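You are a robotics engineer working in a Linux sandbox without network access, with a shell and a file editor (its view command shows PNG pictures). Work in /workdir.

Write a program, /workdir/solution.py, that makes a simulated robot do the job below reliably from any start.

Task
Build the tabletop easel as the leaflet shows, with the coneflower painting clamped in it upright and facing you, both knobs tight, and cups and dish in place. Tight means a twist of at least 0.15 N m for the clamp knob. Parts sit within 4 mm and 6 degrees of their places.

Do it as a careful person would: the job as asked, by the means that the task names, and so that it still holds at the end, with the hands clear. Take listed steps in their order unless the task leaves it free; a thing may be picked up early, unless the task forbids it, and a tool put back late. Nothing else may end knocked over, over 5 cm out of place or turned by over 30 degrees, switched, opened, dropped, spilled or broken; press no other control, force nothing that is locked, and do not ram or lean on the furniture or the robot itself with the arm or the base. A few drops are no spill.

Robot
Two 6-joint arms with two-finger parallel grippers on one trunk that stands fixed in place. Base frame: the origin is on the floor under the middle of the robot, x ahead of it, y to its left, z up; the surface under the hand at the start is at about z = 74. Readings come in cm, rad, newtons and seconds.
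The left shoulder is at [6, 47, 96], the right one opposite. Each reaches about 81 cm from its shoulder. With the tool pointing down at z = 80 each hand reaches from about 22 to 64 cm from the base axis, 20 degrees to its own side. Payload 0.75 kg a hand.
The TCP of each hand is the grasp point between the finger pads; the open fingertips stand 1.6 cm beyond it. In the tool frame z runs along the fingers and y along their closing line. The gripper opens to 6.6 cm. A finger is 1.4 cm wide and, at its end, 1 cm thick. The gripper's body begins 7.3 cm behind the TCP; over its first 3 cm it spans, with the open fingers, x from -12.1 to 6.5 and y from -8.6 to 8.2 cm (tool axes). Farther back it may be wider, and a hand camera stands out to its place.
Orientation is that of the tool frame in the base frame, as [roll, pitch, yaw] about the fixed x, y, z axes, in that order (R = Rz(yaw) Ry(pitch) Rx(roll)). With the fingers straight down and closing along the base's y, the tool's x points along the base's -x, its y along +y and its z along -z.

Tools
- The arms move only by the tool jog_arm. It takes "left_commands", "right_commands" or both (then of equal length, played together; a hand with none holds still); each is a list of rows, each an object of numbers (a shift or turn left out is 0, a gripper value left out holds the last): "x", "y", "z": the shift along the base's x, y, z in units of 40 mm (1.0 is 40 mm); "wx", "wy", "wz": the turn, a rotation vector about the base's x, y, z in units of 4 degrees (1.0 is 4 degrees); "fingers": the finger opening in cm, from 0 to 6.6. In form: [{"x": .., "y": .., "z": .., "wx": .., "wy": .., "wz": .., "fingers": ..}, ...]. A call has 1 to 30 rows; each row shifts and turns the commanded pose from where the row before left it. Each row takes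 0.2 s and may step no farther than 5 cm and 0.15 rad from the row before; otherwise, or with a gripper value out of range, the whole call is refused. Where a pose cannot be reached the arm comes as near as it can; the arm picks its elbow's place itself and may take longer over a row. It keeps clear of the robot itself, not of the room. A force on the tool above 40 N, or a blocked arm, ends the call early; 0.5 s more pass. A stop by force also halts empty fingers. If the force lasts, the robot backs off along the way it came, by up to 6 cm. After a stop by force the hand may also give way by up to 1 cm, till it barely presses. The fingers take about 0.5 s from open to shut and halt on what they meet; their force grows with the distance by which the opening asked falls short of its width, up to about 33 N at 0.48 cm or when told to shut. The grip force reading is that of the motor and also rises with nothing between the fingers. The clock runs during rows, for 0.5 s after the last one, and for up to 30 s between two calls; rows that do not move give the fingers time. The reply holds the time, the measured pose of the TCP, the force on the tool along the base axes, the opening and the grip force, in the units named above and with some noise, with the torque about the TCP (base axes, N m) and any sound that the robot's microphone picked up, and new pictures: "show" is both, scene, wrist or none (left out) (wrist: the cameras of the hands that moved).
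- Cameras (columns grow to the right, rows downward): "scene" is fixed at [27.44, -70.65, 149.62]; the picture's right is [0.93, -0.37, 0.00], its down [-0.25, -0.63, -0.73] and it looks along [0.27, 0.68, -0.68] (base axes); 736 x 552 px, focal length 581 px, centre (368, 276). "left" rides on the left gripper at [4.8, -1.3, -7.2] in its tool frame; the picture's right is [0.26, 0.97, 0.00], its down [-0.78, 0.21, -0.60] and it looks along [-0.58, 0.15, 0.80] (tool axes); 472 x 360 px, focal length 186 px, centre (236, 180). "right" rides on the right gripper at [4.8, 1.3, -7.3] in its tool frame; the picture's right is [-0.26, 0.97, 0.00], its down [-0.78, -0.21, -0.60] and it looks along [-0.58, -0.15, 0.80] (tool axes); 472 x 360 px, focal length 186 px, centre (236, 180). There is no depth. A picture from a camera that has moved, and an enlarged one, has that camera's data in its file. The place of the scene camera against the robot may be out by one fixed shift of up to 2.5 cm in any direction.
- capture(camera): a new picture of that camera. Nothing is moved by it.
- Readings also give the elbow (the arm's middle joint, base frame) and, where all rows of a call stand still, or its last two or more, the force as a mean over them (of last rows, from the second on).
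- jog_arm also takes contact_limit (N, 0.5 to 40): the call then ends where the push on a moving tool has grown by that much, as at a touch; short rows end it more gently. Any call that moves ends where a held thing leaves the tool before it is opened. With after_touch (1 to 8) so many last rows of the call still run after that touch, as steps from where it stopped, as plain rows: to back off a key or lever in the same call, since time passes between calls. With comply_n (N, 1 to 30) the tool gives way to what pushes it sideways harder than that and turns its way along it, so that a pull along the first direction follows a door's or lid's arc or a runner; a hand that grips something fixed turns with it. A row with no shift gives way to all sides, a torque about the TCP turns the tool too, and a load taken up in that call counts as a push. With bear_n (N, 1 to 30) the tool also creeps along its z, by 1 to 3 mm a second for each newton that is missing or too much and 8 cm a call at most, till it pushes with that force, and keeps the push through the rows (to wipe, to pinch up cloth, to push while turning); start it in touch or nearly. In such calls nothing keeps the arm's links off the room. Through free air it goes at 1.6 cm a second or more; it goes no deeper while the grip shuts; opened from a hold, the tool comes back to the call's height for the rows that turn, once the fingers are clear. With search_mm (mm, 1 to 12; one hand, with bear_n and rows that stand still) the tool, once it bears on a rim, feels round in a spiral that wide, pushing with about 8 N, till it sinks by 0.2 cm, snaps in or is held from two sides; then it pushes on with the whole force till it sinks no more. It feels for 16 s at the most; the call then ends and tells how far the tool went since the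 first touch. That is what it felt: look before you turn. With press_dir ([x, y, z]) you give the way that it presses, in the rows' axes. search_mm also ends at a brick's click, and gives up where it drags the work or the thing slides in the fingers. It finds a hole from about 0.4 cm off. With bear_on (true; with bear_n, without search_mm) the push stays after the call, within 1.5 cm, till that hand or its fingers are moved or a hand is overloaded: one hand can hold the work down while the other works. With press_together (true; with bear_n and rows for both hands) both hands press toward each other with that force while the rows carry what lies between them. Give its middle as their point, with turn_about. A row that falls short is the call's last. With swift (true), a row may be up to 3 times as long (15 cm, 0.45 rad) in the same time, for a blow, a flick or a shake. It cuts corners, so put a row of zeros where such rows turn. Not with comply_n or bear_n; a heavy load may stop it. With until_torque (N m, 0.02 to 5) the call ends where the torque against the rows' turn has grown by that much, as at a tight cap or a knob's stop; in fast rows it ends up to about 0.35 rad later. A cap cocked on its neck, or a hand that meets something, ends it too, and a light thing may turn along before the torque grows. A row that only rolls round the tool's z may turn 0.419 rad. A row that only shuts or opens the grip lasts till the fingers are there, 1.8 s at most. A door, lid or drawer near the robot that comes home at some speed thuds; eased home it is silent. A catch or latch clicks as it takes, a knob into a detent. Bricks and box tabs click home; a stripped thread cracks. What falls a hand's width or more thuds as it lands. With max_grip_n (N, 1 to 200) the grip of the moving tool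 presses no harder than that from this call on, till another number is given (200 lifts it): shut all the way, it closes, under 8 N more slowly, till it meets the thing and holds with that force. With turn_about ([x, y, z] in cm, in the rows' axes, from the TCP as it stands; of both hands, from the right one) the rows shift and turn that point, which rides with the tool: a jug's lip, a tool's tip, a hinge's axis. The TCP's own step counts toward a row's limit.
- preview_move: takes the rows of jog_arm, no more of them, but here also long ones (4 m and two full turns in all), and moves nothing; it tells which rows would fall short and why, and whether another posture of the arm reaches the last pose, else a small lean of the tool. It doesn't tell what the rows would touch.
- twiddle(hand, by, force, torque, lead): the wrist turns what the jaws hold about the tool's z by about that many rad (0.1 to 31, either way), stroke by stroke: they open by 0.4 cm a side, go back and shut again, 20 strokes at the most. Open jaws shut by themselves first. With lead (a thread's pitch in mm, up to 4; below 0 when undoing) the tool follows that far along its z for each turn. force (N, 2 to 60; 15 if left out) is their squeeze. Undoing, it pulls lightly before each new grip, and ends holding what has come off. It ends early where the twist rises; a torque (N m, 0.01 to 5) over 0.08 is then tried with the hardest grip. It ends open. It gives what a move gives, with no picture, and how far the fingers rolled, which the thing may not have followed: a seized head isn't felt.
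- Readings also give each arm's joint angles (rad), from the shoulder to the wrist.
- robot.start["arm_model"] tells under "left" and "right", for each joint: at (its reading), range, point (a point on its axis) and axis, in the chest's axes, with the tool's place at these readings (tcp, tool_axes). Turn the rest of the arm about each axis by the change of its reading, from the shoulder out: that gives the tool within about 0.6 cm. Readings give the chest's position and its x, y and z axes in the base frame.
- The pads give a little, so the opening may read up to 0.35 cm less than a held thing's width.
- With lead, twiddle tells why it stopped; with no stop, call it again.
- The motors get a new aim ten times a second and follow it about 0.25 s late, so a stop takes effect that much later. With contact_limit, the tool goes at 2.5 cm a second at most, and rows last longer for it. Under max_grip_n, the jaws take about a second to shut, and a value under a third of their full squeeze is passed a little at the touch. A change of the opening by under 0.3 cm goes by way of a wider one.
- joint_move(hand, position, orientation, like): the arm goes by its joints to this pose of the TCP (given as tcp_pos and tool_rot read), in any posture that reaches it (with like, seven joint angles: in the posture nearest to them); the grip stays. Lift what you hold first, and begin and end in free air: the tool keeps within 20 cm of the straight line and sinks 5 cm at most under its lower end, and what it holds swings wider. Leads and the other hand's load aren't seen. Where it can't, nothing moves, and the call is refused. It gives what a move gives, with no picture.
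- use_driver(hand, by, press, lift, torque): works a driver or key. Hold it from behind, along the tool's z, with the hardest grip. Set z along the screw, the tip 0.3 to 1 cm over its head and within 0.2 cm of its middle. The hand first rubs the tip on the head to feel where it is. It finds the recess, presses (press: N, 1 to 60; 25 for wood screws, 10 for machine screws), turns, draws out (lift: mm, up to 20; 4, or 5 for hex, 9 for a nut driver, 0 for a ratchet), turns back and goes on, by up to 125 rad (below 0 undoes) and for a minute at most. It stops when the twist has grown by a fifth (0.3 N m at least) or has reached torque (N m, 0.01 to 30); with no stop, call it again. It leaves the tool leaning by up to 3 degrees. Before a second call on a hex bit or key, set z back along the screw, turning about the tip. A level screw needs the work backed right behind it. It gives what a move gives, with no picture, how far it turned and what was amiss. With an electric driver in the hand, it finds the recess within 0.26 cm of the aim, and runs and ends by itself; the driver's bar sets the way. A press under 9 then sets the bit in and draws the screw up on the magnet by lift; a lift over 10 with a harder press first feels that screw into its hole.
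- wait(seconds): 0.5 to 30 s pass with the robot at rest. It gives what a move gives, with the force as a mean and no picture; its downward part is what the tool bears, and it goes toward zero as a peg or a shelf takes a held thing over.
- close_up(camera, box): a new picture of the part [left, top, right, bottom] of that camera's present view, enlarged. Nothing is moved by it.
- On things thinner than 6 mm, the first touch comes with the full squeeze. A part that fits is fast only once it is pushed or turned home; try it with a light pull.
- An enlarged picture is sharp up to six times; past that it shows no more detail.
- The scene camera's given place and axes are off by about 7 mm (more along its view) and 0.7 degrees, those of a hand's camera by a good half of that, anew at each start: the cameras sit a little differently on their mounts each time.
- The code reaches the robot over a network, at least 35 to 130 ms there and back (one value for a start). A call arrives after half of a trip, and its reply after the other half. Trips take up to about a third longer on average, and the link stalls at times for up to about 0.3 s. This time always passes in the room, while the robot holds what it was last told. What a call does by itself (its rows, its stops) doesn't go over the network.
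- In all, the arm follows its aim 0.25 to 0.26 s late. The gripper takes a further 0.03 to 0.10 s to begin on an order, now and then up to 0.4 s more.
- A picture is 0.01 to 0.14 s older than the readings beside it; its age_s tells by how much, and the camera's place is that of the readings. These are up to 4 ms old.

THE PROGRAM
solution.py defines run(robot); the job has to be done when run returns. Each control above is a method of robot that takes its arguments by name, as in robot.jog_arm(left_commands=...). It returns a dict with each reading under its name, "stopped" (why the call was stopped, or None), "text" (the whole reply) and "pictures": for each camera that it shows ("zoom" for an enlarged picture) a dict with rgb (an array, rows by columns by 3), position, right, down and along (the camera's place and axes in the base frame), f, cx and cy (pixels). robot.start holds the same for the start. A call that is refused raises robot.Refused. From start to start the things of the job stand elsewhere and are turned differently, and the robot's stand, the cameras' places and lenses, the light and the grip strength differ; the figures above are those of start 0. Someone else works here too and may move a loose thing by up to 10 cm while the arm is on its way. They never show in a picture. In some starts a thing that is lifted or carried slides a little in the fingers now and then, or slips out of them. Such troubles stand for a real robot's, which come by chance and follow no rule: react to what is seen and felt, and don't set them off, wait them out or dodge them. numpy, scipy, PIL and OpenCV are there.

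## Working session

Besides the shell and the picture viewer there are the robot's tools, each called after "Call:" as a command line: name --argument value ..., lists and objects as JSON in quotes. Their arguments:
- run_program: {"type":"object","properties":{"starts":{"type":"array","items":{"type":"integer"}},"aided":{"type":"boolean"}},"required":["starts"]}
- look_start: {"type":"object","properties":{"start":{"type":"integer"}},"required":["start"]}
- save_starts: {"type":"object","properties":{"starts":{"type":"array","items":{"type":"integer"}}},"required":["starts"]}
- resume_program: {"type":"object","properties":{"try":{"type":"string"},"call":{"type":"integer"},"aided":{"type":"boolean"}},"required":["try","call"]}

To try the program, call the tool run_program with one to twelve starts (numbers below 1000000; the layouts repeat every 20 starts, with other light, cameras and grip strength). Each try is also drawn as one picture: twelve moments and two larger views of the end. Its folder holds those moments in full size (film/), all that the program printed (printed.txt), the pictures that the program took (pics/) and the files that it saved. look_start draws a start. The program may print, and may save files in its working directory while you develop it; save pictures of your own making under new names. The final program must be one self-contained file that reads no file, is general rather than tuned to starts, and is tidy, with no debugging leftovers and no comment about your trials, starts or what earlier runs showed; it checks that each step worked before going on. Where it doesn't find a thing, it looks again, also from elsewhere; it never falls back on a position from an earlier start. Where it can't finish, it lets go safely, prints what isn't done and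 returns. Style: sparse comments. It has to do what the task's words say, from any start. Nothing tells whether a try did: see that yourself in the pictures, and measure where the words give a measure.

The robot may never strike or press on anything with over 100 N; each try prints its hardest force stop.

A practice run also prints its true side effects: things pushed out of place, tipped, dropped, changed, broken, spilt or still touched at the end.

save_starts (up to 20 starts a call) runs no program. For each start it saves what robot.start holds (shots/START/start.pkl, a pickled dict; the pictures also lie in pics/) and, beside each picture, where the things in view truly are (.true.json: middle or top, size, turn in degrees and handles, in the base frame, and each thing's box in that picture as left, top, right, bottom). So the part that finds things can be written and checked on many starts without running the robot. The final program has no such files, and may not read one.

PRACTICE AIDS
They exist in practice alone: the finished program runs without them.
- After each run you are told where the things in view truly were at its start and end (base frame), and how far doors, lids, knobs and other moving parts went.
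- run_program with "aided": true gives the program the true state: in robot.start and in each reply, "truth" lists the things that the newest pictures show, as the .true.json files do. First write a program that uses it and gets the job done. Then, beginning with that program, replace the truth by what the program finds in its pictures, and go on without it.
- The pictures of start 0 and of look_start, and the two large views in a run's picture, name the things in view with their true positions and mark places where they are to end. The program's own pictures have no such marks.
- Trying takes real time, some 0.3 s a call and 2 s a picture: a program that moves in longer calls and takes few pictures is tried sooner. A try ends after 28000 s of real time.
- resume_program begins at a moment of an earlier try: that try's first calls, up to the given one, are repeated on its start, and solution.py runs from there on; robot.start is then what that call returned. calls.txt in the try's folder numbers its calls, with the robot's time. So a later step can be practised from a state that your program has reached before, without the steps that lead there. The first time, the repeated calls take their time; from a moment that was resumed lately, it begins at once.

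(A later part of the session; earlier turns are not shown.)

```bash
cd /workdir; cat src/h_build.py src/x_run.py
```

```text
# ---------------------------------------------------------------- the easel

def corners_first(x, y, lean, inward, last):
    """Tracks on which a foot dips one of its corners into the socket, finds both walls and straightens up."""
    steps = ((-inward, 0.2, 1), (-inward, -0.3, 1), (0.15, -0.4, 1), (0.2, -0.45, 0.65), (0.2, -0.5, 0.3), (0.15, -0.6, 0.05), (0, -last, 0))
    return np.array([[pose(across * way + down * Z) @ turn(np.cross(Z, way), share * lean, way * (x, y, 0))
                      for across, down, share in steps] for way in box(SIDES, SIDES, (0,))])


LEDGE_Z, RAIL_TOP = PEG_HOLE + 0.7, SHOULDER + 1.2
PITCH, SNUG, HOME = 0.1, 0.17, 0.32
TIGHT, PATIENCE = 0.16, 4200
HEIGHTS = {'ledge': LEDGE_Z, 'clamp': LEDGE_Z + 12.6, 'rail': SHOULDER}
ORDER = (('upright', 1), ('upright', -1), ('peg', 1), ('peg', -1), ('ledge', 0), ('painting', 0), ('clamp', 0), ('rail', 0),
         ('knob', 1), ('knob', -1), ('dish', 0), ('cup', 1), ('cup', -1))
EASEL = Shape([box((-9.7, 9.7), (-10.5, 10.5), (0, 6)), apply(FRAME, bar((-2, 1.6), (0, RAIL_TOP + 1.6))),
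               apply(FRAME, bar((-3.7, 0), (6, 9.5)))], step=None)


class Builder(Hands):
    def __init__(self, robot):
        super().__init__(robot)
        self.outline, self.setbacks = Body('easel', EASEL, parent=self.base), 0

    def placed(self, *names):
        return [p for p in self.parts if p.name in names and p.placed]

    def occupant(self, name, side):
        return next((p for p in self.placed(name) if p.side == side), None)

    def post(self, side):
        """The frame of an upright, or of where it is to stand."""
        upright = self.occupant('upright', side)
        return upright.T if upright else self.outline.T @ FRAME @ shift(y=side * SPAN)

    def easel(self):
        left, right = self.post(1), self.post(-1)
        return pose((left + right)[:3, 3] / 2, facing((left + right)[:3, 2], apply(left, Z * SHAFT) - apply(right, Z * SHAFT)))

    def place(self, name, side):
        base, posts, slots = self.base, self.placed('upright'), [(0, s * SPAN, 0) for s in SIDES]
        ledge, rail = self.occupant('ledge', 0), self.occupant('rail', 0)
        if name == 'upright':
            return Place(lambda: self.outline.T @ FRAME @ shift(y=side * SPAN), SOCKET, [base], entries=corners_first(0.69, 0.99, 20, 0.2, 1.2))
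        if name == 'peg':
            return Place(lambda: self.post(side) @ shift(-0.81, 0, PEG_HOLE) @ turn(Y, -90), 2, posts + [base], [(0, 0, -2)])
        if name in HEIGHTS:
            top, above = (STUD, 1.5) if name == 'rail' else (SHOULDER, 3.1)
            return Place(lambda: self.easel() @ shift(z=HEIGHTS[name]), top - HEIGHTS[name], posts, slots, above=above)
        if name == 'painting':
            return Place(lambda: pose(apply(ledge.T if ledge else self.easel() @ shift(z=LEDGE_Z), (-1.05, 0, 1.6)),
                                      (self.easel() @ turn(Y, -5))[:3, :3]), 0.68, self.placed('ledge') + posts, slots, above=1.5)
        if name == 'knob':
            def seat():
                return apply(inv(self.post(side)) @ rail.T, (0, 0, 1.2))[2] if rail else RAIL_TOP
            return Thread(lambda: self.post(side) @ shift(z=seat()), STUD - RAIL_TOP, posts + self.placed('rail'))
        entries = corners_first(2.1, 3.2, 12, 0.3, 0.9) if name == 'dish' else shift(z=np.array([(0.25, -1.1)]))
        return Recess(lambda: self.outline.T @ shift(-6.365, 7.21 * side, PLATE - 0.7), 0.7, [base], entries=entries)

    def match_up(self, views, part, place):
        """Keeps the uprights' studs in the holes of the rail while fitting."""
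        for rail, upright in itertools.product(self.placed('rail'), self.placed('upright')):
            stud = apply(inv(rail.T) @ upright.T, Z * RAIL_TOP)
            hole = np.array((0, np.sign(stud[1]) * SPAN, 1.2))
            if norm((stud - hole)[:2]) > 0.13:
                log('   tie',upright.side,stud-hole) #DEV
                self.belief.loosen(upright, spread(0, (0.6, 0.6, 0)), upright.T @ pose(Z * SOCKET / 2))
                self.belief.tie(upright, rail, rail.T @ pose(hole), (stud - hole)[:2], 0.07)
        return super().match_up(views, part, place)

    def choose(self, name, place):
        """The part to use for a place: the one in hand, the one on its way in, or the nearest."""
        for attempt in range(3):
            if attempt:
                self.hunt()
            parts = [p for p in self.parts if p.name == name and not p.placed]
            if parts:
                return min(parts, key=lambda p: (not p.held, not self.engaged(p, place), abs(p.centre[1] - place.pose()[1, 3])))
        raise Stuck('no %s was found' % name)

    def site_base(self):
        """Turns the base on the board till it faces the robot; once it bears parts, only if it is far off."""
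        if self.base.placed and not self.gauge_easel():
            self.base.placed = False
            self.take_stock()
        for _ in range(6):
            if not self.base.found:
                self.hunt()
                continue
            goal, slack = self.board.T @ shift(-5.65, 0, 0), 3 if self.placed('upright') else 1
            degrees = heading(inv(goal) @ self.base.T)
            self.base.placed = self.base.level = abs(degrees) < 4 * slack and apart(goal, self.base.T)[0] < 2 + slack
            if self.base.placed:
                return
            log('SITE',*apart(goal,self.base.T)) #DEV
            self.empty_hands()
            turns = goal @ shift(y=-0.7 * (abs(degrees) > 15)) @ turn(Z, np.linspace(degrees, 0, 2 + int(abs(degrees) / 15)))
            poses = np.concatenate([[self.base.T], turns, [goal]])
            for count in range(len(poses), 2, -2):
                arm = self.seize(self.base, poses[:count], all_holds('base'))
                if arm:
                    break
            else:
                self.base.placed = self.base.level = abs(degrees) < 25
                if self.base.placed:
                    return
                break
            self.carry(arm, shift(z=0.15) @ poses[1:count], 1)
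            arm.target = None
            arm.settle(poses[count - 1] @ inv(self.base.local), 0.2, tries=2)
            self.let_go(arm)
            self.unsettle(self.base, 0.5)
            self.identify(arm, self.base)
            self.take_stock()
        raise Mishap('the base cannot be made to face the robot')

    def free(self, part):
        """Sees to it that the part can be picked up."""
        self.empty_hands(part)
        for attempt in range(16):
            if self.ease(part) < np.inf and attempt > 1:
                self.take_stock()
            if not part.found:
                raise Mishap('the %s has gone' % part.name)
            if self.ease(part) < np.inf:
                return
            if not attempt:
                self.inspect(part)
                continue
            for other in self.parts:
                if other not in (part, self.base) and not other.placed and norm(other.centre - part.centre) < 22:
                    other.found = False
                    helps = self.ease(part) < np.inf
                    other.found = True
                    if helps and other.name != 'painting' and self.ease(other) < np.inf:
                        log('IN THE WAY',other.name) #DEV
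                        self.fetch(other, self.place(other.name, 1), aside=True)
                        break
            else:
                self.shove(part)

    def make_room(self):
        """Sets aside the parts that the easel would stand on or put out of reach."""
        self.site_base()
        for part in sorted(self.parts, key=lambda p: (not p.held, self.setbacks * RANDOM.random())):
            if not part.placed and part.name not in ('upright', 'painting'):
                self.free(part)
                if (part.held or self.ease(part, more=[self.outline]) > self.ease(part) + 2
                        or self.room_of(part, part.T, [self.outline]) < 0):
                    log('ASIDE',part.name) #DEV
                    self.fetch(part, self.place(part.name, 1), aside=True)

    def touches(self, arm, points, way, scatter, bodies):
        """Poses in which the shut fingertips stand at one of the points, pointing about that way; their costs and joint angles."""
        ways = unit(RANDOM.normal(size=(900, 3)) * scatter + way)
        R = rot(ways * RANDOM.uniform(-np.pi, np.pi, (900, 1))) @ swing(Z, ways)
        lead = (box((-0.7, 0.7), (-1, 1), (0,)) @ R.swapaxes(1, 2) @ way).max(1)
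        T = pose(RANDOM.choice(points, 900) - 1.6 * ways - np.outer(lead, way), R)
        cost, q = arm.reach(T[:, None] @ shift(z=np.array((-6, -3, 0))), 0, bodies, 0.1)
        return T, cost + 0.4 * (1 - ways @ way) / scatter ** 2, np.nan_to_num(q)

    def hold_down(self, arm, others):
        """Presses the base onto the board with the shut fingertips, from where they keep clear of the other bodies."""
        points = apply(self.base.T, box((-6.365,), (-7.21, 0, 7.21), (PLATE + 0.4,)))
        T, cost, q = self.touches(arm, points, -Z, 0.45, self.scenery(None) + others)
        cost += 8 / np.maximum(arm.room(q[:, -1], 0, others), 0.1)
        if cost.min() == np.inf:
            raise Mishap('there is no way to hold the easel down')
        T = T[cost.argmin()]
        self.travel(arm, q[cost.argmin(), 0], 0)
        arm.slide(T)
        arm.settle(T, 0.25, tries=2)
        arm.slide(shift(z=-1.9) @ T, 0.7, pressing=True)
        log('   holding down',arm.name,T[:3,2],arm.T[2,3]-T[2,3],arm.force) #DEV

    def poke(self, peg, place):
        """Pushes a peg home with the shut fingertips."""
        way, before, out = -place.pose()[:3, 2], place.pose(), self.short(peg, place)
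        points = apply(place.pose(out + 1.5 + 0.5), box((-0.4, -0.55, -0.7), (0,), (0,)))
        T, cost, q, arm = min([(*self.touches(arm, points, way, 0.2, self.scenery(peg)), arm) for arm in self.arms],
                              key=lambda option: option[1].min())
        if cost.min() == np.inf:
            raise Mishap('the peg cannot be pushed in')
        self.park(arm.other)
        self.travel(arm, q[cost.argmin(), 0], 3)
        self.sight(peg, place)
        T = place.pose() @ inv(before) @ T[cost.argmin()]
        arm.slide(T @ shift(z=-2), fingers=0)
        arm.slide(T)
        arm.settle(T, 0.15, PAD, tries=3)
        arm.slide(pose(way * (out + 1)) @ T, 0.5, pressing=True)
        log('   POKE',arm.name,'out %.2f'%out,'went %.2f'%((arm.T-T)[:3,3]@way),between(T[:3,2],way),arm.force) #DEV
        arm.draw_back()

    def trace(self, part, place, views):
        """Finds how far along its way into the place a part is; False if it isn't there."""
        before, results = self.belief.save(), []
        for out in np.arange(0, place.depth + 0.1, 0.4 + place.depth / 12):
            part.local, part.parent, part.found, part.level = inv(self.base.T) @ place.pose(out), self.base, True, False
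            self.belief.forget(part, spread((0.07, 0.07, 0.25), 2.5))
            self.fit(views, place.sight + [part], 0.3)
            match = matches(views, part, self.blockers())
            log('    trace',part.name,'%.2f'%out,len(match),'%.2f'%(np.sum(match)/(len(match)+1e-9)),'%.2f'%self.short(part,place)) #DEV
            if len(match) > 20 and match.mean() > 0.52 and self.engaged(part, place):
                results.append((np.sum(match - 0.45), self.belief.save()))
            self.belief.restore(before)
        if results:
            self.belief.restore(max(results, key=first)[1])
        return bool(results)

    def review(self, part, place):
        """Looks from close by at a place in the easel; True if the part is in it or on its way in."""
        points = np.vstack([apply(place.pose(out), part.shape.corners) for out in (0, place.depth)])
        arms = sorted(self.arms, key=lambda arm: (arm.held is not None, -arm.side * apply(inv(self.base.T), points)[:, 1].mean()))
        for arm in arms:
            if not arm.held:
                self.park(arm.other)
                head = points[(points - points.mean(0)) @ place.pose()[:3, 2] >= 0]
                way, scope = unit(points.mean(0) - arm.shoulder.T[:3, 3]), 45
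                if part.name == 'peg':
                    way, scope = self.base.T[:3, :3] @ (0.45, -arm.side, -0.1), 18
                self.travel(arm, self.vantage(arm, head, 15 + part.shape.radius + place.depth / 2, way, scope), OPEN)
                self.gauge_easel()
                if self.trace(part, place, self.views([arm], points + RANDOM.normal(size=points.shape) * 0.3)):
                    log('   REVIEW',part.name,offset(inv(place.pose())@part.T)*(1,1,1,57,57,57)) #DEV
                    return True
        return False

    def secure(self, peg, place):
        """Sees to it that a peg is all the way in; False if it can't be made out."""
        for _ in range(4):
            if not self.review(peg, place):
                return False
            if self.short(peg, place) < SNUG:
                break
            self.poke(peg, place)
        return self.short(peg, place) < HOME

    def screw_on(self, arm, knob, place):
        """Sets the knob on its stud and gives it a first turn."""
        for _ in range(4):
            self.line_up(arm, knob, place, shift(z=0.25))
            if norm((inv(place.pose()) @ knob.T)[:2, 3]) < 0.22:
                break
        turns = place.pose(place.depth - 0.5) @ turn(Z, np.arange(0, -61, -10))
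        self.carry(arm, turns[0])
        far = arm.reach(shift(z=0.5) @ turns[None] @ inv(knob.local), arm.width + LOOSE, self.obstacles(arm))[0] < np.inf
        with contextlib.suppress(Mishap):
            self.carry(arm, turns[1:7 if far else 4], 1.5)
        log('   on stud',offset(inv(place.pose())@knob.T),arm.force) #DEV

    def stroking(self, knob, place):
        """The arm, joint angles and track in the knob's frame with which the knob is best turned from the side."""
        holds, out = all_holds('knob'), self.short(knob, place)
        holds = holds.only((holds.width > 2) & (holds.G[:, 0, 2, 2] < -0.4))
        options = [(*self.steering(knob, place.pose(out) @ turn(Z, np.linspace(0, -d, 2 + d // 20)), holds), d)
                   for d in (150, 120, 90, 60, 45)]
        cost, arm, G, width, q, degrees = min(options, key=lambda option: option[0] + 400 / option[-1])
        if cost == np.inf:
            raise Mishap('the knob cannot be turned')
        log('   strokes',arm.name,degrees,G[:3,2]) #DEV
        self.park(arm.other)
        self.travel(arm, q, width + WIDER)
        return arm, turn(Z, np.linspace(0, -degrees, 13)) @ G, degrees / 360

    def stroke(self, arm, track, knob, gripping):
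        """Turns the hand along the track and back; returns the twist that it felt at the far end."""
        gap = arm.gap
        arm.slide(track[0])
        arm.settle(track[0], 0.18, PAD, tries=2)
        if gripping:
            arm.grip(0)
            if arm.gap < 1.8:
                arm.grip(gap)
                raise Mishap('the knob was not gripped')
        arm.slide(pose(-0.2 * knob.T[:3, 2]) @ track[1:], 3, pressing=True)
        twist, arm.target = arm.twist(knob.T), None
        log('   STROKE',gripping,offset(inv(track[-1])@arm.T)[:3],arm.force,'raw %.2f'%(arm.torque@knob.T[:3,2]),'gap %.2f'%arm.gap,'twist %.2f'%twist) #DEV
        if gripping:
            arm.grip(gap)
        arm.slide(track[::-1] @ shift(z=-1), 3.5)
        return twist

    def turn_down(self, knob, place):
        """Turns the knob, the other hand holding the easel down, till the twist is high or it sinks no more on its seat."""
        arm, track, share = self.stroking(knob, place)
        swept = arm.line(place.pose(self.short(knob, place)) @ track)[::8]
        self.hold_down(arm.other, [body for q in swept for body in arm.bodies_at(q)])
        idle, hard, heights, stalled = None, 0, [], False
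        while hard < 3 and len(heights) < 12:
            for body in [knob, self.base] + self.placed('upright', 'rail'):
                self.unsettle(body, 0.08)
            self.sight(knob, place)
            heights.append(self.short(knob, place))
            log('   HEIGHT %.3f'%heights[-1],'easel',(inv(self.board.T)@self.base.T)[:2,3],'%.1f'%heading(self.base.T),[(t['yaw'],t['centre'][2]) for t in self.robot.truth or () if t['name']=='clamp knob' and norm(t['centre']-knob.centre)<6]) #DEV
            stalled = len(heights) > 2 + (heights[-1] > 0.14) and heights[-3] - heights[-1] < 0.7 * PITCH
            if stalled:
                break
            T = pose(knob.T[:3, 3] - PITCH / 2 * knob.T[:3, 2], place.pose()[:3, :3]) @ track
            if idle is None and heights[-1] < 0.2:
                idle = max(self.stroke(arm, T, knob, False) for _ in range(2))
            for _ in range(int(np.ceil(1 / share))):
                if hard < 3:
                    twist = self.stroke(arm, T, knob, True)
                    hard += idle is not None and twist > idle + TIGHT
        arm.draw_back()
        arm.other.draw_back(5, shift(z=1.5))
        return hard >= 3 or stalled and heights[-1] < 0.2

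    def tighten(self, knob, place):
        """Screws the knob tight, and pushes the pegs back in if the rocking has made them creep."""
        for _ in range(3):
            tight = self.turn_down(knob, place)
            for peg in self.placed('peg'):
                self.secure(peg, self.place('peg', peg.side))
            self.site_base()
            if tight:
                return
        raise Mishap('the knob does not get tight')

    def insert(self, part, place):
        """Fetches a part and puts it in its place, or a knob on its stud."""
        self.free(part)
        arm = self.fetch(part, place)
        self.bring(arm, part, place)
        self.watch(arm.other, place)
        self.check_hold(arm)
        self.sight(part, place)
        (self.screw_on if part.name == 'knob' else self.put_in)(arm, part, place)
        return arm

    def fit_part(self, name, side):
        self.site_base()
        place = self.place(name, side)
        part, arm = self.choose(name, place), None
        log('STEP',name,side) #DEV
        try:
            if part.held or not self.engaged(part, place):
                arm = self.insert(part, place)
            elif name not in ('knob', 'peg') and self.short(part, place) > HOME:
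                self.square(part, place.pose())
                arm = self.seize(part, place.pose(np.linspace(self.short(part, place), place.last, 5)), all_holds(name))
                if arm and place.last:
                    self.carry(arm, place.pose(place.depth + 0.7))
                    self.put_in(arm, part, place)
            if arm and type(place) is Place:
                self.press_home(arm, part, place)
                self.carry(arm, place.pose(-0.1))
        except Mishap:
            if part.held and self.engaged(part, place, 1):
                self.back_out(self.holder(part), part, place)
            raise
        if arm:
            self.release(arm, part, place)
        if name == 'knob' and self.engaged(part, place):
            self.tighten(part, place)
        if name == 'peg' and self.short(part, place) > SNUG:
            self.secure(part, place)
        if not self.home(part, place):
            raise Mishap('the %s is not home' % name)
        self.belief.attach(part, self.base)
        part.placed, part.side = True, side
        checkpoint('in_%s%d'%(part.name,self.kit.index(part))) #DEV

    def check_easel(self):
        """Looks at the parts that were put in. Those that are no longer home count as not placed if they can be
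        put in anew; the names of the others are returned."""
        parts, doubtful = [self.occupant(*step) for step in ORDER if self.occupant(*step)], []
        if not parts or not self.base.placed:
            return doubtful
        points = np.vstack([p.corners for p in parts])
        for arm in self.arms:
            if not arm.held:
                way = unit(points.mean(0) - arm.shoulder.T[:3, 3] * (1, 0.4, 1))
                self.travel(arm, self.vantage(arm, points, 26, way), OPEN)
        self.gauge_easel()
        for part in parts:
            views, place = self.views(self.arms, part.corners), self.place(part.name, part.side)
            self.unsettle(part, 0.1)
            self.fit(views, place.sight + [part], 0.55)
            log('   CHECK',part.name,'%.2f'%self.borne_out(views,part),offset(inv(place.pose())@part.T)*(1,1,1,57,57,57)) #DEV
            if self.belied(views, part, 0.45) or not self.home(part, place):
                doubtful.append(part)
        amiss = []
        for part in doubtful:
            place = self.place(part.name, part.side)
            if not ((self.secure if part.name == 'peg' else self.review)(part, place) and self.home(part, place)):
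                part.placed = part.name not in ('dish', 'cup', parts[-1].name)
                amiss += [part.name] * part.placed
        return amiss

    def home(self, part, place):
        return self.engaged(part, place) and self.short(part, place) < HOME

    def empty_hands(self, but=None):
        for part in [arm.held for arm in self.arms if arm.held and arm.held is not but]:
            if part.name == 'upright':
                self.put_back(part)
            else:
                self.fetch(part, self.place(part.name, 1), aside=True)

    def recover(self):
        """Finds out how things stand after a mishap."""
        for arm in self.arms:
            arm.target = None
            if arm.held is self.base:
                self.let_go(arm)
            if arm.held:
                arm.grip(0)
                if arm.gap < 0.6 * (arm.width - 0.1) - 0.05:
                    self.belief.attach(arm.held, self.base)
                    arm.held.found, arm.held = False, None
            if not arm.held:
                arm.grip(arm.gap + 1)
        lost = []
        for part in self.kit:
            if part.parent is self.base and not part.placed:
                places = [self.place(*step) for step in self.steps_left() if step[0] == part.name and self.base.placed]
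                if not (places and norm(part.centre - places[0].pose()[:3, 3]) < 25 and self.review(part, places[0])):
                    self.belief.attach(part, None)
                    part.local, part.found = shift(z=min(BOARD_Z + 3 - part.centre[2], 0)) @ part.T, False
                    lost.append(part)
        self.take_stock(lost)

    def steps_left(self):
        return [step for step in ORDER if not self.occupant(*step)]

    def persist(self, action, *arguments):
        """Does something, and after a mishap finds out how things stand and tries again."""
        for attempt in range(10):
            try:
                if attempt:
                    self.recover()
                return action(*arguments)
            except (Mishap, self.robot.Refused) as trouble:
                log('MISHAP',str(trouble)[:200]) #DEV
                reason = str(trouble)
            if self.arms[0].time > PATIENCE:
                break
            self.setbacks += 1
        raise Stuck(reason)

    def next_step(self):
        if self.setbacks % 3 == 2:
            with contextlib.suppress(Mishap):
                self.empty_hands()
            self.check_easel()
            self.setbacks += 1
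            self.recover()
        self.fit_part(*self.steps_left()[0])
        self.setbacks = 0

    def build(self):
        """Takes the steps in their order; returns the names of the parts that don't look right in the end."""
        self.persist(self.get_bearings)
        checkpoint('seen') #DEV
        with contextlib.suppress(Stuck):
            self.persist(self.make_room)
        for _ in range(4):
            self.setbacks = 0
            while self.steps_left():
                self.persist(self.next_step)
            self.persist(self.site_base)
            amiss = self.persist(self.check_easel)
            if not self.steps_left():
                return amiss
            self.persist(self.recover)
        raise Stuck('parts keep coming out of their places')

    def withdraw(self):
        """Sets down what is still held and takes the hands clear."""
        for action in (self.empty_hands, *[functools.partial(self.park, arm) for arm in self.arms]):
            try:
                action()
            except (Mishap, self.robot.Refused) as trouble:
                print('While taking the hands clear:', trouble)


def run(robot):
    builder = Builder(robot)
    try:
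        amiss = builder.build()
    except Stuck as trouble:
        print('Stopped because %s. Not done:' % trouble, ', '.join(step[0] for step in builder.steps_left()) or 'the last check')
    else:
        print('All parts were put in, but these do not look right: ' + ', '.join(amiss) if amiss else 'The easel is built.')
    builder.withdraw()
```

```bash
cd /workdir; sed -n 1,470p src/g_handling.py
```

```text
# ---------------------------------------------------------------- ways to hold the parts

STEPS = (-6.5, -4, -2, 0, 2, 4, 6.5)
SPINS = turn(Z, np.arange(0, 360, 15))
# For each grip: the point between the pads, the line that they close along, and the width.
GRIPS = {
    'base': [(apply(FRAME, (0, s * SPAN, SOCKET - 2.4)), Y, 3.57) for s in SIDES],
    'upright': [((0, 0, z), axis, width) for z in range(6, 23, 3) for axis, width in ((Y, 1.98), (X, 1.38))],
    'peg': [((0, 0, 0.85), Y, 1.4), ((0, 0, -1.2), Y, 0.57), ((0, 0, -0.25), Z, 3.5)],
    'ledge': [((-1.05, y, 0.9), X, 5.1) for y in STEPS] + [((-1.75, y, 1.14), Z, 2.28) for y in STEPS],
    'painting': [((0, s * 7.2, z), X, 0.4) for s in SIDES for z in (1.5, 3.5, 5.5, 7.5, 9.5)]
    + [((0, y, z), X, 0.4) for y in np.arange(-6, 7, 1.5) for z in (0.8, 10.2)],
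    'clamp': [((-0.2, y, 0.85), X, 3.4) for y in STEPS] + [((0.3, y, 0.8), Z, 1.6) for y in STEPS],
    'rail': [((0, y, 0.72), X, 2.4) for y in STEPS] + [((0, y, 0.6), Z, 1.2) for y in STEPS[1:-1]],
    'knob': [((0, 0, 1.05), Y, 2.68), ((0.3, 0, 0.8), Z, 1.6)],
    'cup': [((0, 0, 2.5), Y, 4.2), ((0, 2.02, 2.9), Y, 0.15)],
    'dish': [((0, y, 1.3), X, 4.4) for y in (-2, 0, 2)] + [((0, 3.15, 1.5), Y, 0.3), ((2.05, 0, 1.5), X, 0.3)],
}
OFF_CENTRE = {'upright': 0.14, 'ledge': 0.3, 'painting': 0.12, 'clamp': 0.3, 'rail': 0.35}
WIDER, LOOSE, SHALLOW = 1.6, 0.8, 0.3
# Stages of raising an edge of the painting that juts out only a little above the ground: the painting's tilt, the fingers'
# slant, how far the lower fingertip is led past the edge, along the painting and level, and the fingers' opening.
# The finger just catches the edge and pinches it; only once the painting stands steeply can it slip farther under.
SCOOP_GAP, TILT_GAP, NUDGE = 6.2, 3.6, 1.3
RAISING = np.array([(0, 32, -0.6, 0, TILT_GAP), (0, 32, 0.5, 0.7, TILT_GAP), (5, 27, 0.4, 1, TILT_GAP), (28, 28, 0.4, 1.2, 0.4),
                    (45, 44, 0.4, 1.2, 0.4), (64, 64, 0.5, 1.2, 0.4), (64, 66, 2, 1.2, 0.4)])


def symmetries(name):
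    return SPINS[::1 if name in ROUND else 12 if name in TWOFOLD else 24]


def steady_ups(name):
    """The directions in a part that can point up while it lies free."""
    ups = np.unique(UPS[name], axis=0)
    return ups[ups[:, 2] < 1] if name == 'peg' else ups


class Holds:
    """Poses G of the tool in a part's frame, by kind of hold and by the part's symmetries."""

    def __init__(self, name, G, width, cost, spun=True):
        self.name, self.width, self.cost = name, np.asarray(width, float), np.asarray(cost, float)
        self.G = symmetries(name if spun else None) @ G[:, None]

    def only(self, some):
        return Holds(self.name, self.G[some, 0], self.width[some], self.cost[some])

    def askew(self, T, shoulders):
        """Some holds from above on a part that lies at T, turned off square about the vertical and raised a little."""
        poses = (T @ self.G).reshape(-1, 4, 4)
        some = np.flatnonzero((poses[:, 2, 2] < -0.3) & (np.abs(poses[:, 2, 1]) < 0.3))
        stretch = np.min([norm(apply(poses[some], -20 * Z) - shoulder, axis=1) for shoulder in shoulders], 0)
        some = np.union1d(some[np.argsort(stretch)[:200]], RANDOM.permutation(some)[:400])
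        degrees, lifts = box((-32, -16, 0, 16, 32), (0, 0.25), (0,)).T[:2, :, None]
        pads, kinds = apply(poses[some], PAD), some // self.G.shape[1]
        G = inv(T) @ shift(z=lifts) @ pose(pads) @ turn(Z, degrees) @ pose(-pads) @ poses[some]
        width, cost = self.width[kinds] + 2 * np.tan(np.abs(degrees) * DEG), self.cost[kinds] + np.abs(degrees) / 8 + 3 * lifts
        return Holds(self.name, G.reshape(-1, 4, 4), width.ravel(), cost.ravel(), False)

    def rate(self, arm, tracks, extra, bodies):
        """Arm.reach for a track from each pose, by hold and symmetry."""
        cost, q = arm.reach(tracks, np.repeat(np.minimum(self.width + extra, OPEN), self.G.shape[1]), bodies, 0.05)
        return cost.reshape(self.G.shape[:2]), q[:, 0].reshape(*self.G.shape[:2], 6)


@functools.cache
def all_holds(name, degrees=15):
    shape, rows = SHAPES[name], []
    points = shape.P[np.unique(shape.P // min(0.7, shape.radius / 6), axis=0, return_index=True)[1]]
    for point, axis, width in GRIPS[name]:
        turns = (turn(Y, np.arange(0, 360, degrees))[:, None] @ SPINS[::12]).reshape(-1, 4, 4)
        poses = pose(point, facing(np.roll(axis, 1), axis)) @ turns @ pose(-PAD)
        local = apply(inv(poses), points)
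        room = [solid.depth(local) - 0.7 for solid in gripper_shape(1).solids + gripper_shape(-1).solids]
        room += [solid.depth(local - (0, s * (width / 2 + 0.15), 0)) for s in SIDES for solid in FINGERS[s].solids]
        cost = OFF_CENTRE.get(name, 0.06) * norm(point - shape.centre) + (name == 'cup' and width < 1)
        rows += [(G @ shift(z=-back), width, cost + 3 * back) for G in poses[np.min(room, (0, 2)) > 0] for back in (0, SHALLOW)]
    return Holds(name, *map(np.array, zip(*rows)))


def cheapest(cost, most):
    return np.argsort(cost)[:min(np.isfinite(cost).sum(), most)]


def leaning(way, degrees):
    """Downward directions that lean along a level way by these angles."""
    return np.outer(np.sin(degrees * DEG), way) - np.outer(np.cos(degrees * DEG), Z)


def lies_flat(part, T):
    return part.name == 'painting' and abs(T[2, 0]) > 0.8 and not part.held


def scoop(T, G, ground):
    """For holds G on a painting that lies at T: the tracks of the slanted tool that bring its lower finger under the
    edge, the fingers' opening, and how far they then reach under; 0 where there is no way."""
    pad, way = apply(G, PAD), G[:, :3, 2]
    inset = np.min(((8, 5.5) + np.sign(way[:, 1:]) * (pad[:, 1:] - (0, 5.5))) / (np.abs(way[:, 1:]) + 1e-9), 1)
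    edge, ahead, across = apply(T, pad - way * inset[:, None]), unit(way @ T[:3, :3].T * (1, 1, 0)), (T @ G)[:, :3, 0]
    floor = np.max([ground.height(edge + a * ahead + b * across) for a in (-1.5, 0, 1, 1.7) for b in (-1.1, 1.1)], 0)
    room = np.minimum(edge[:, 2] - 0.2 - 0.7 * np.abs(across[:, 2]) - floor, 1.5)
    square = (np.abs(way).max(1) > 0.99) & (abs(T[2, 0]) > 0.998) & (norm(np.cross(pad - (0, 0, 5.5), way), axis=1) < 2.1)
    high, stages = room > 1.3, np.tile(RAISING, (len(G), 1, 1))
    under = np.where(high, (room - 0.89) / 0.45, 1.7 * square * (room > 0.95)) * (inset < 1)
    stages[high] = (0, 27, -0.7, 0, SCOOP_GAP)
    stages[high, 1:, 2] = 0.89 * under[high, None] + 0.6
    tilt, slant, past, surplus, gap = (stages * (DEG, DEG, 1, 1, 1)).transpose(2, 0, 1)[..., None]
    ahead, radius = ahead[:, None], (np.abs(way[:, 1:]) @ (16, 11))[:, None, None] - past
    tips = edge[:, None] + (radius + past + surplus - radius * np.cos(tilt)) * ahead
    tips += Z * (radius * np.sin(tilt) - 0.2 + (tilt == 0) * (np.cos(slant) - room[:, None, None]))
    R = facing(np.cos(slant) * ahead - np.sin(slant) * Z, (T @ G)[:, None, :3, 1])
    return pose(tips, R) @ shift(y=np.sign(R[..., 2, 1]) * gap[..., 0] / 2, z=-1.6), gap[:, 0, 0], under


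def overlap(part):
    """How far the fingertips reach onto the painting that they hold."""
    return np.min((8, 5.5) - np.abs(apply(inv(part.local), 1.6 * Z)[1:] - (0, 5.5)))


class Place:
    """Where a part goes. It goes down its own z for depth once its mouths meet the bodies in sight, entering
    by one of the entries: tracks of poses against that of the first touch."""

    last = 0.0

    def __init__(self, where, depth, sight, mouths=((0, 0, 0),), entries=shift(z=np.array([(0.25, -0.7)])), above=2.0):
        self.where, self.depth, self.sight, self.entries = where, depth, sight, entries
        self.mouths, self.above = np.array(mouths, float), above

    def pose(self, out=0.0):
        return self.where() @ shift(z=out)

    def track(self):
        return self.pose(np.r_[self.depth + self.above, np.linspace(self.depth, self.last, 2 + int(self.depth / 3))])


class Recess(Place):
    """A place into which a part sinks the last bit by its own weight."""

    last = 0.25


class Thread(Place):
    """A place that a part is screwed down into."""

    def track(self):
        return self.pose(self.depth + np.array((self.above, 0, 0, 0))) @ turn(Z, np.array((0, 0, -15, -30)))


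class Spot:
    """A pose in which a part can be set down."""

    def __init__(self, T):
        self.T, self.mouths = T, np.zeros((0, 3))

    def track(self):
        return shift(z=np.array((3, 0))) @ self.T


class Sweep(Spot):
    """The poses through which an upright is led as a rake."""

    def track(self):
        return self.T


# ---------------------------------------------------------------- planning a part's way

class Planner(Bench):
    def holder(self, part):
        return next((arm for arm in self.arms if arm.held is part), None)

    def scenery(self, part):
        return self.fixed + [p for p in self.parts if p is not part and not p.held]

    def approaches(self, arm, part, holds, T=None, more=()):
        """Costs and joint angles, by hold and symmetry, of picking the part up."""
        T, G = part.T if T is None else T, holds.G.reshape(-1, 4, 4)
        poses, extra, toil, start = (T @ G)[:, None], WIDER, 0, (T @ G)[:, None] @ shift(z=-7)
        if lies_flat(part, T):
            poses, gap, under = scoop(T, G, self.ground())
            poses[under == 0] = np.nan
            toil = np.where(gap == TILT_GAP, 2, 2.5 * (1.3 - under))[:, None]
            poses, extra, start = shift(z=0.1) @ poses, gap - 0.4, shift(z=3.5) @ poses[:, :1] @ shift(z=-3)
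        tracks = np.concatenate([start, poses[:, :1] @ shift(z=-2.8), poses, shift(z=3) @ poses[:, -1:]], 1)
        cost, q = holds.rate(arm, tracks, extra, self.scenery(part) + list(more))
        return cost + 0.08 * np.nan_to_num(norm((q - arm.q) * PACE, axis=-1)) + toil, q

    def ease(self, part, T=None, more=()):
        """The least cost of picking the part up."""
        holds, picks = self.beginnings(part, T, more)
        return min(np.min(cost + holds.cost[:, None]) for cost, _ in picks.values())

    def steering(self, part, poses, holds):
        """The cost, arm, hold, width and joint angles with which the part is best gripped and led through the poses."""
        T, options = poses @ holds.G.reshape(-1, 1, 4, 4), []
        tracks = np.concatenate([T[:, :1] @ shift(z=np.array((-6, -3))), T, T[:, -1:] @ shift(z=-5)], 1)
        for arm in self.arms:
            cost, q = holds.rate(arm, tracks, WIDER, self.scenery(part))
            cost += holds.cost[:, None]
            k = np.unravel_index(cost.argmin(), cost.shape)
            options.append((cost[k], arm, holds.G[k], holds.width[k[0]], q[k]))
        return min(options, key=first)

    def deliveries(self, arm, part, holds, place):
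        """Costs and joint angles, by hold and symmetry, of putting the part in its place and drawing back."""
        T = place.track() @ holds.G.reshape(-1, 1, 4, 4)
        cost, q = holds.rate(arm, np.concatenate([T, T[:, -1:] @ shift(z=np.array((-2, -5)))], 1), LOOSE, self.scenery(part))
        seen = apply(inv(holds.G @ arm.camera.local), place.mouths)
        unseen = np.any(np.abs(seen[..., :2] + (0, 0.35) * seen[..., 2:]) > (1.1, 0.45) * seen[..., 2:], -1)
        return cost + 1.5 * unseen.sum(-1) / max(len(place.mouths), 1) + holds.cost[:, None], q

    def crowding(self, arm, G, width, holds):
        """The cost of each hold for the other hand while this one has the hold G."""
        bodies = [Body('hand', body.shape, G @ shift(y=s * (width + LOOSE) / 2))
                  for body, s in zip([arm.hand] + arm.fingers, (0, 1, -1))]
        balls = arm.other.hand_balls(np.minimum(holds.width + WIDER, OPEN))[:, None]
        room = clearance(apply(holds.G, balls[..., :3]), balls[..., 3], bodies)
        return np.where(room > 0.5, 1 / np.maximum(room, 0.5), np.inf)

    def meeting(self, part, giver, given, taken, width):
        """The cost and both arms' joint angles for a handover from the hold given to the hold taken."""
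        R = Rotation.random(1500, RANDOM).as_matrix()
        T = pose(RANDOM.uniform((24, -16, 82), (46, 16, 104), (1500, 3)), R) @ pose(-part.shape.centre)
        bodies = self.scenery(part)
        T = T[self.room_of(part, T, bodies) > 2.5]
        backs = shift(z=np.array((0, -3, -6)))
        mine, q = giver.reach((T @ given)[:, None] @ backs, width[0] + LOOSE, bodies, 1.5)
        T, mine, q = T[mine < np.inf], mine[mine < np.inf], q[mine < np.inf]
        theirs, r = giver.other.reach((T @ taken)[:, None] @ backs, width[1] + WIDER, bodies, 1.5)
        cost = mine + theirs + 0.08 * (apply(T, part.shape.centre)[:, 2] - 82)
        for i in cheapest(cost, 8):
            if min(giver.other.room(r[i], width[1] + WIDER, giver.bodies_at(q[i, 0], width[0])).min(),
                   giver.room(q[i], width[0] + LOOSE, giver.other.bodies_at(r[i, 0], width[1])).min()) > 0.3:
                return cost[i], q[i, 0], r[i, 2]
        return np.inf, None, None

    def handovers(self, part, firsts, starts, ends, twice):
        """Options that go on with a handover: their cost, the first arm, its hold, and what it does next."""
        holds, pairs, options = all_holds(part.name), [], []
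        for arm, start in starts.items():
            onward = ends[arm.other]
            for k in cheapest(ends[arm], 6 * twice):
                back = self.crowding(arm, holds.G[k, 0], holds.width[k], holds).min(1)
                onward = np.minimum(onward, ends[arm][k] + back + holds.cost + 8)
            some = cheapest(onward, 120)
            seconds = holds.only(some)
            for k in cheapest(start + firsts.cost, 24 * (len(some) > 0)):
                cost = (start[k] + firsts.cost[k] + onward[some, None]
                        + self.crowding(arm, firsts.G[k, 0], firsts.width[k], seconds))
                pairs += [(cost[i].min(), arm, k, seconds.G[i, cost[i].argmin()], seconds.width[i])
                          for i in cheapest(cost.min(1), 12 if part.held else 2)]
        for cost, arm, k, G, width in sorted(pairs, key=first)[:24]:
            if cost + (5 if part.name in OFF_CENTRE else 15) < min(options, key=first, default=[np.inf])[0]:
                extra, *angles = self.meeting(part, arm, firsts.G[k, 0], G, (firsts.width[k], width))
                options.append((cost + extra + (2 if part.name in OFF_CENTRE else 12), arm, k, (G, width, *angles)))
        return options

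    def spots(self, part, aside):
        """Poses in which the part could lie free of all else: on either side of the easel, and where both hands reach."""
        grid, radius = box(np.arange(-18, 14, 1.5), np.arange(-54, 54.1, 1.5), (0,)), part.shape.radius
        inside = np.min((16.5, 42) - np.abs(grid[:, :2]), 1)
        grid[:, 2] = (TABLE_Z - BOARD_Z) * (inside < 0)
        grid = apply(self.board.T, grid[(np.abs(inside) > min(radius + 0.5, 5)) & (grid[:, 0] - radius > -19)])
        others = [b for b in self.scenery(part) + [self.outline] if b not in (self.board, self.table)]
        room = clearance(grid[:, None] + Z, radius, others, 5)
        cramped = np.where(room > 0.5, 6 / (np.abs(room) + 0.1), np.inf)
        costs = [norm(grid[:, :2] - (40, 22 * side), axis=1) / 8 + np.where(grid[:, 1] * side > 0, cramped, np.inf) for side in SIDES]
        if part.name not in OFF_CENTRE:
            costs += [norm(grid[:, :2] - (30, 6 * side), axis=1) + cramped for side in SIDES]
        points = [grid[i] for cost in costs for i in cheapest(cost, 1)]
        points += [apply(self.base.T, (-1.8, 0, PLATE))] * (part.name in ('knob', 'peg') and not aside)
        ups = steady_ups(part.name)
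        if not part.held:
            ups = ups[[np.argmax((ups @ (part.T @ symmetries(part.name))[:, 2, :3].T).max(1))]]
        for point, up in itertools.product(points, ups):
            for R in (SPINS[::24 if part.name in ROUND and up[2] else 3] @ pose(R=swing(up, Z)))[:, :3, :3]:
                lowest = (part.shape.corners @ R.T)[:, 2].min()
                yield Spot(pose(point - (R @ part.shape.centre) * (1, 1, 0) - lowest * Z, R))

    def spare_spots(self, part):
        """Poses anywhere on the bench in which a held part could be let go just above the ground."""
        arm, count = self.holder(part), 3000
        R = pose(R=swing(RANDOM.choice(steady_ups(part.name), count), Z)) @ RANDOM.choice(symmetries(part.name), count)
        R = (turn(Z, RANDOM.uniform(0, 360, count)) @ R)[:, :3, :3]
        T, wobble = self.ground().rest(PATTERNS[part.name], apply(self.board.T, RANDOM.uniform((-16, -50, 0), (12, 50, 0), (count, 3))), R)
        T = shift(z=0.25) @ T[wobble < 0.1]
        room = self.room_of(part, T, [b for b in self.scenery(part) + [self.outline] if b not in (self.board, self.table)])
        cost = arm.reach(shift(z=np.array((3, 0))) @ (T @ inv(part.local))[:, None], arm.width + LOOSE, self.scenery(part), 0.05)[0]
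        return [Spot(T[i]) for i in cheapest(cost + np.where(room > 0.5, 6 / (np.abs(room) + 0.1), np.inf), 20)]

    def stagings(self, part, firsts, starts, ends, aside, spots):
        """Options that go on by setting the part down where it can be taken better."""
        holds, options = all_holds(part.name), []
        for spot in spots:
            puts = []
            for arm, start in starts.items():
                some = cheapest(start + firsts.cost, 40)
                cost = start[some] + self.deliveries(arm, part, firsts.only(some), spot)[0].min(1)
                puts += [(cost[i], arm, some[i]) for i in cheapest(cost, 1)]
            if puts:
                onward = 30 - 5 * (spot.T[2, :3] @ UPS[part.name][0])
                for arm, end in ends.items():
                    some = cheapest(end, 30)
                    again = self.approaches(arm, part, holds.only(some), spot.T, [self.outline] * aside)[0].min(1)
                    onward = np.min(np.r_[onward, again + end[some]])
                cost, arm, k = min(puts, key=first)
                options.append((cost + onward + 4, arm, k, spot))
        return options

    def beginnings(self, part, T=None, more=()):
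        """The holds that there are to begin with, and for each arm their costs and joint angles."""
        arm, holds = self.holder(part), all_holds(part.name)
        if arm:
            return Holds(part.name, inv(part.local)[None], [arm.width], [0]), {arm: (np.zeros((1, 1)), arm.q[None, None])}
        picks = {arm: self.approaches(arm, part, holds, T, more) for arm in self.arms}
        if min(cost.min() for cost, _ in picks.values()) == np.inf and part.name != 'painting':
            holds = all_holds(part.name, 5).askew(part.T if T is None else T, [arm.shoulder.T[:3, 3] for arm in self.arms])
            picks = {arm: self.approaches(arm, part, holds, T, more) for arm in self.arms}
        return holds, picks

    def push_tracks(self, part, T, way, length, ground):
        """Kinds of track on which the fingertips push a part from T that far along the ground, with their opening.
        The painting is so thin that they stand on the ground behind it and push by opening."""
        across, corners, centre = np.cross(Z, way), apply(T, part.shape.corners), apply(T, part.shape.centre)
        along = (corners - centre) @ way
        rear, top = centre + along.min() * way, corners[along < along.min() + 0.5, 2].max()

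        outs = [unit((centre - arm.shoulder.T[:3, 3]) * (1, 1, 0)) for arm in self.arms]
        far = np.concatenate([facing(leaning(out, np.arange(30, 56, 5)), np.cross(Z, out)) for out in outs])

        def tracks(R, ends, height, half):
            tips = box((-0.7, 0.7), (-half, half), (1.6,)) @ R.swapaxes(1, 2)
            toes = np.outer((tips @ way).max(1) * (half > 0), way) + np.outer(tips[..., 2].min(1), Z)
            toes += R[:, :, 2] * (1.6, 1.6, 0) - np.outer(1.6 * (R[:, :, 2] @ way) * (half > 0), way)
            T = pose(ends * (1, 1, 0) + height * Z - toes[:, None], R[:, None])
            return np.concatenate([T[:, :1] @ shift(z=-6), T, T[:, -1:] @ shift(z=-5)], 1)

        if part.name == 'painting':
            strip = rear + np.outer(np.linspace(-3.2 - length, 0.3 + length, 20), way)[:, None] + np.outer((-1, 0, 1), across)
            height, span = ground.height(strip).max(), np.ptp(corners[along < along.min() + 0.5, 2])
            if height + 0.3 < top - (span - 0.4) / 2 < height + 1.9:
                R = np.concatenate([facing(leaning(across, np.arange(-30, 31, 10)), s * way) for s in SIDES])
                yield tracks(R, rear[None] - 1.5 * way, height + 0.1, 0), 2 * length + 1
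            return
        gap, ends = np.clip(np.ptp(corners @ across) / 2 - 2, 0, 3), rear + np.outer((-1, length), way)
        R = np.concatenate([facing(leaning(way, np.arange(-45, 46, 15)), s * across) for s in SIDES])
        heights = np.linspace(corners[:, 2].min() + 0.35, min(top, corners[:, 2].min() + 1.8) - 0.3, 3)
        yield np.concatenate([tracks(R, ends, height, gap / 2 + 1) for height in heights]), gap
        yield np.concatenate([tracks(far, ends, height, 1) for height in heights]), 0
        if part.name == 'dish' and T[2, 2] > 0.8:
            yield tracks(far, centre + np.outer((0, length + 1), way), centre[2] + 0.15, 0), 0

    def push_options(self, part, T, way, length, ground):
        """The cost, arm, track, opening and joint angles of each way to push a part from T."""
        for tracks, gap in self.push_tracks(part, T, way, length, ground):
            for arm in self.arms:
                cost, q = arm.reach(tracks, gap, self.scenery(part), 0.05)
                cost += 2 * (1 + tracks[:, 0, 2, 2]) + tracks[:, 1, 2, 3] - tracks[:, 1, 2, 3].min()
                if cost.min() < np.inf:
                    yield cost.min(), arm, tracks[cost.argmin()], gap, q[cost.argmin(), 0]

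    def room_of(self, part, T, bodies):
        balls = part.shape.balls()
        return clearance(apply(T, balls[:, :3]), balls[:, 3], bodies)

    def pushed(self, part, T, way, ground):
        """The length of a short push that way from T and the part's pose after it; None if something stops it.
        A painting that meets the board's side turns square to it."""
        moved = pose(NUDGE * way) @ T
        both = np.array([T, moved])
        (here, rested), _ = ground.rest(PATTERNS[part.name], apply(both, part.shape.centre), both[:, :3, :3])
        if any(self.room_of(part, moved, [body]) < min(0.3, self.room_of(part, T, [body]) - 0.1) for body in (self.rests, self.base)):
            return None
        if (rested - here)[2, 3] < 0.45:
            level = ground.level(part.name, rested, drop=1.3)
            return NUDGE, rested if level is None else level
        corners, out = apply(T, part.shape.corners), -np.sign(way[1]) * self.board.T[:3, 1]
        if part.name == 'painting' and way @ out < -0.7:
            lead = corners[np.argmin(corners @ out)]
            squared = pose(lead - out * ((lead - self.board.T[:3, 3]) @ out - 42.25), swing(way, -out)) @ pose(-lead) @ T
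            return max(apply(squared - T, part.shape.centre) @ way, 0) + 0.55, squared

    def bumps(self, part, T):
        return self.room_of(part, T, [p for p in self.parts if p not in (part, self.base) and not p.placed]) < 0.2

    def pushes(self, part):
        """Options for pushing a part towards where it can be picked up: cost, arm, track, opening, angles, pose after it."""
        ground, havens = self.ground(), apply(self.board.T, box((0,), (-24, 24), (0,)))
        axes = [unit(a * (1, 1, 0)) for a in part.T[:3, :3].T if abs(a[2]) < 0.5]

        def away(T):
            return norm((apply(T, part.shape.centre) - havens)[:, :2], axis=1).min()

        for way in [s * axis for axis in ((self.board.T @ SPINS[:12:3])[:, :3, 0] if part.name in ROUND + ('dish',) else axes)
                    for s in SIDES]:
            T, toil = part.T, 0
            for length in np.arange(1, 7) * NUDGE:
                step = self.pushed(part, T, way, ground)
                if step is None:
                    break
                T, toil = step[1], toil + 0.13 + self.bumps(part, step[1])
                options = list(self.push_options(part, part.T, way, length, ground))
                worth = min(30 + away(T) if away(T) < away(part.T) - 0.5 else np.inf, self.ease(part, T)) if options else 0
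                for cost, *option in options:
                    yield cost + worth + toil, *option, T

    def nudges(self, part):
        """The like for the painting: the first push on the cheapest way to where a finger gets under it."""
        ground, G, count = self.ground(), all_holds(part.name).G[:, 0], itertools.count(1)
        ways = [s * unit(axis * (1, 1, 0)) for axis in part.T[:3, 1:3].T for s in SIDES]
        queue, seen = [(0, 0, False, [(None, 0, part.T)])], set()
        while queue and len(seen) < 400:
            cost, _, arrived, path = heapq.heappop(queue)
            way, length, T = path[-1]
            if arrived:
                leg = [step for step in path[1:3] if step[0] is path[1][0]]
                options = list(self.push_options(part, part.T, leg[0][0], sum(step[1] for step in leg), ground))
                if not options:
                    leg, options = leg[:1], list(self.push_options(part, part.T, *leg[0][:2], ground))
                return [(cost + option[0], *option[1:], leg[-1][2]) for option in options]
            key = (*np.rint(apply(T - part.T, part.shape.centre) @ np.transpose(ways[::2]) / NUDGE), length < NUDGE)
            if key in seen or way is not None and not any(self.push_options(part, path[-2][2], way, length, ground)):
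                continue
            seen.add(key)
            if way is not None and ground.level(part.name, T, 1.2) is not None and scoop(T, G, ground)[2].any():
                ease = self.ease(part, T)
                if ease < np.inf:
                    heapq.heappush(queue, (cost + ease, next(count), True, path))
            for onward in ways:
                step = self.pushed(part, T, onward, ground)
                if step:
                    on_board = np.max(42 - np.abs(apply(inv(self.board.T) @ step[1], part.shape.corners)[:, 1]))
                    toil = 0.6 + (onward is not way) + 1.5 * self.bumps(part, step[1]) + 2 * (on_board < 2)
                    heapq.heappush(queue, (cost + toil, next(count), False, path + [(onward, *step)]))
        return []

    def sweep(self, stick, part):
        """The cost of the best way for an end of an upright to draw a part nearer, that way, and the part's pose after it."""
        near = min(self.arms, key=lambda arm: norm(arm.shoulder.T[:3, 3] - part.centre))
        inward, ground = unit((near.shoulder.T[:3, 3] - part.centre) * (1, 1, 0)), self.ground()

        def drawn(way):
            T = part.T
            for _ in range(4):
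                T = (self.pushed(part, T, way, ground) or (0, T))[1]
            return way, T

        way, T = max(map(drawn, apply(turn(Z, np.arange(-75, 76, 15)), inward)), key=lambda end: end[1][:3, 3] @ inward)
        length = (apply(T, part.shape.centre) - part.centre) @ way
        rear = part.centre + np.min((part.corners - part.centre) @ way) * way
        tips = rear + np.outer((-3.2, -3.2, length - 1.2, length - 2.2), way)
        tips[:, 2] = ground.height(np.linspace(tips[1], tips[2], 12)).max() + np.array((5, 0.7, 0.7, 5))
        firsts, picks = self.beginnings(stick)

        def toil(sweep):
            direct = picks[near][0].min(1) + self.deliveries(near, stick, firsts, sweep)[0].min(1) if near in picks else np.inf
            return min(np.min(direct), self.deliveries(near, stick, all_holds('upright'), sweep)[0].min() + 10)

        ends = ((EYE, 0), (shift(z=STUD - 0.3) @ turn(X, 180), 2))
        options = [(Sweep(pose(tips, facing(Z + slant * inward, np.cross(Z, way))) @ spin @ end), extra + 2 * slant)
                   for slant in (0.15, 0.35, 0.55) for spin in SPINS[::6] for end, extra in ends]
        return min([(toil(sweep) + extra if length > 1 else np.inf, sweep, T) for sweep, extra in options], key=first)

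    def plan(self, part, place, aside=False, staged=0):
        """The cheapest way to go on: the first arm, its hold and joint angles, and a handover, a spot or None."""
        holds, (firsts, picks) = all_holds(part.name), self.beginnings(part)
```

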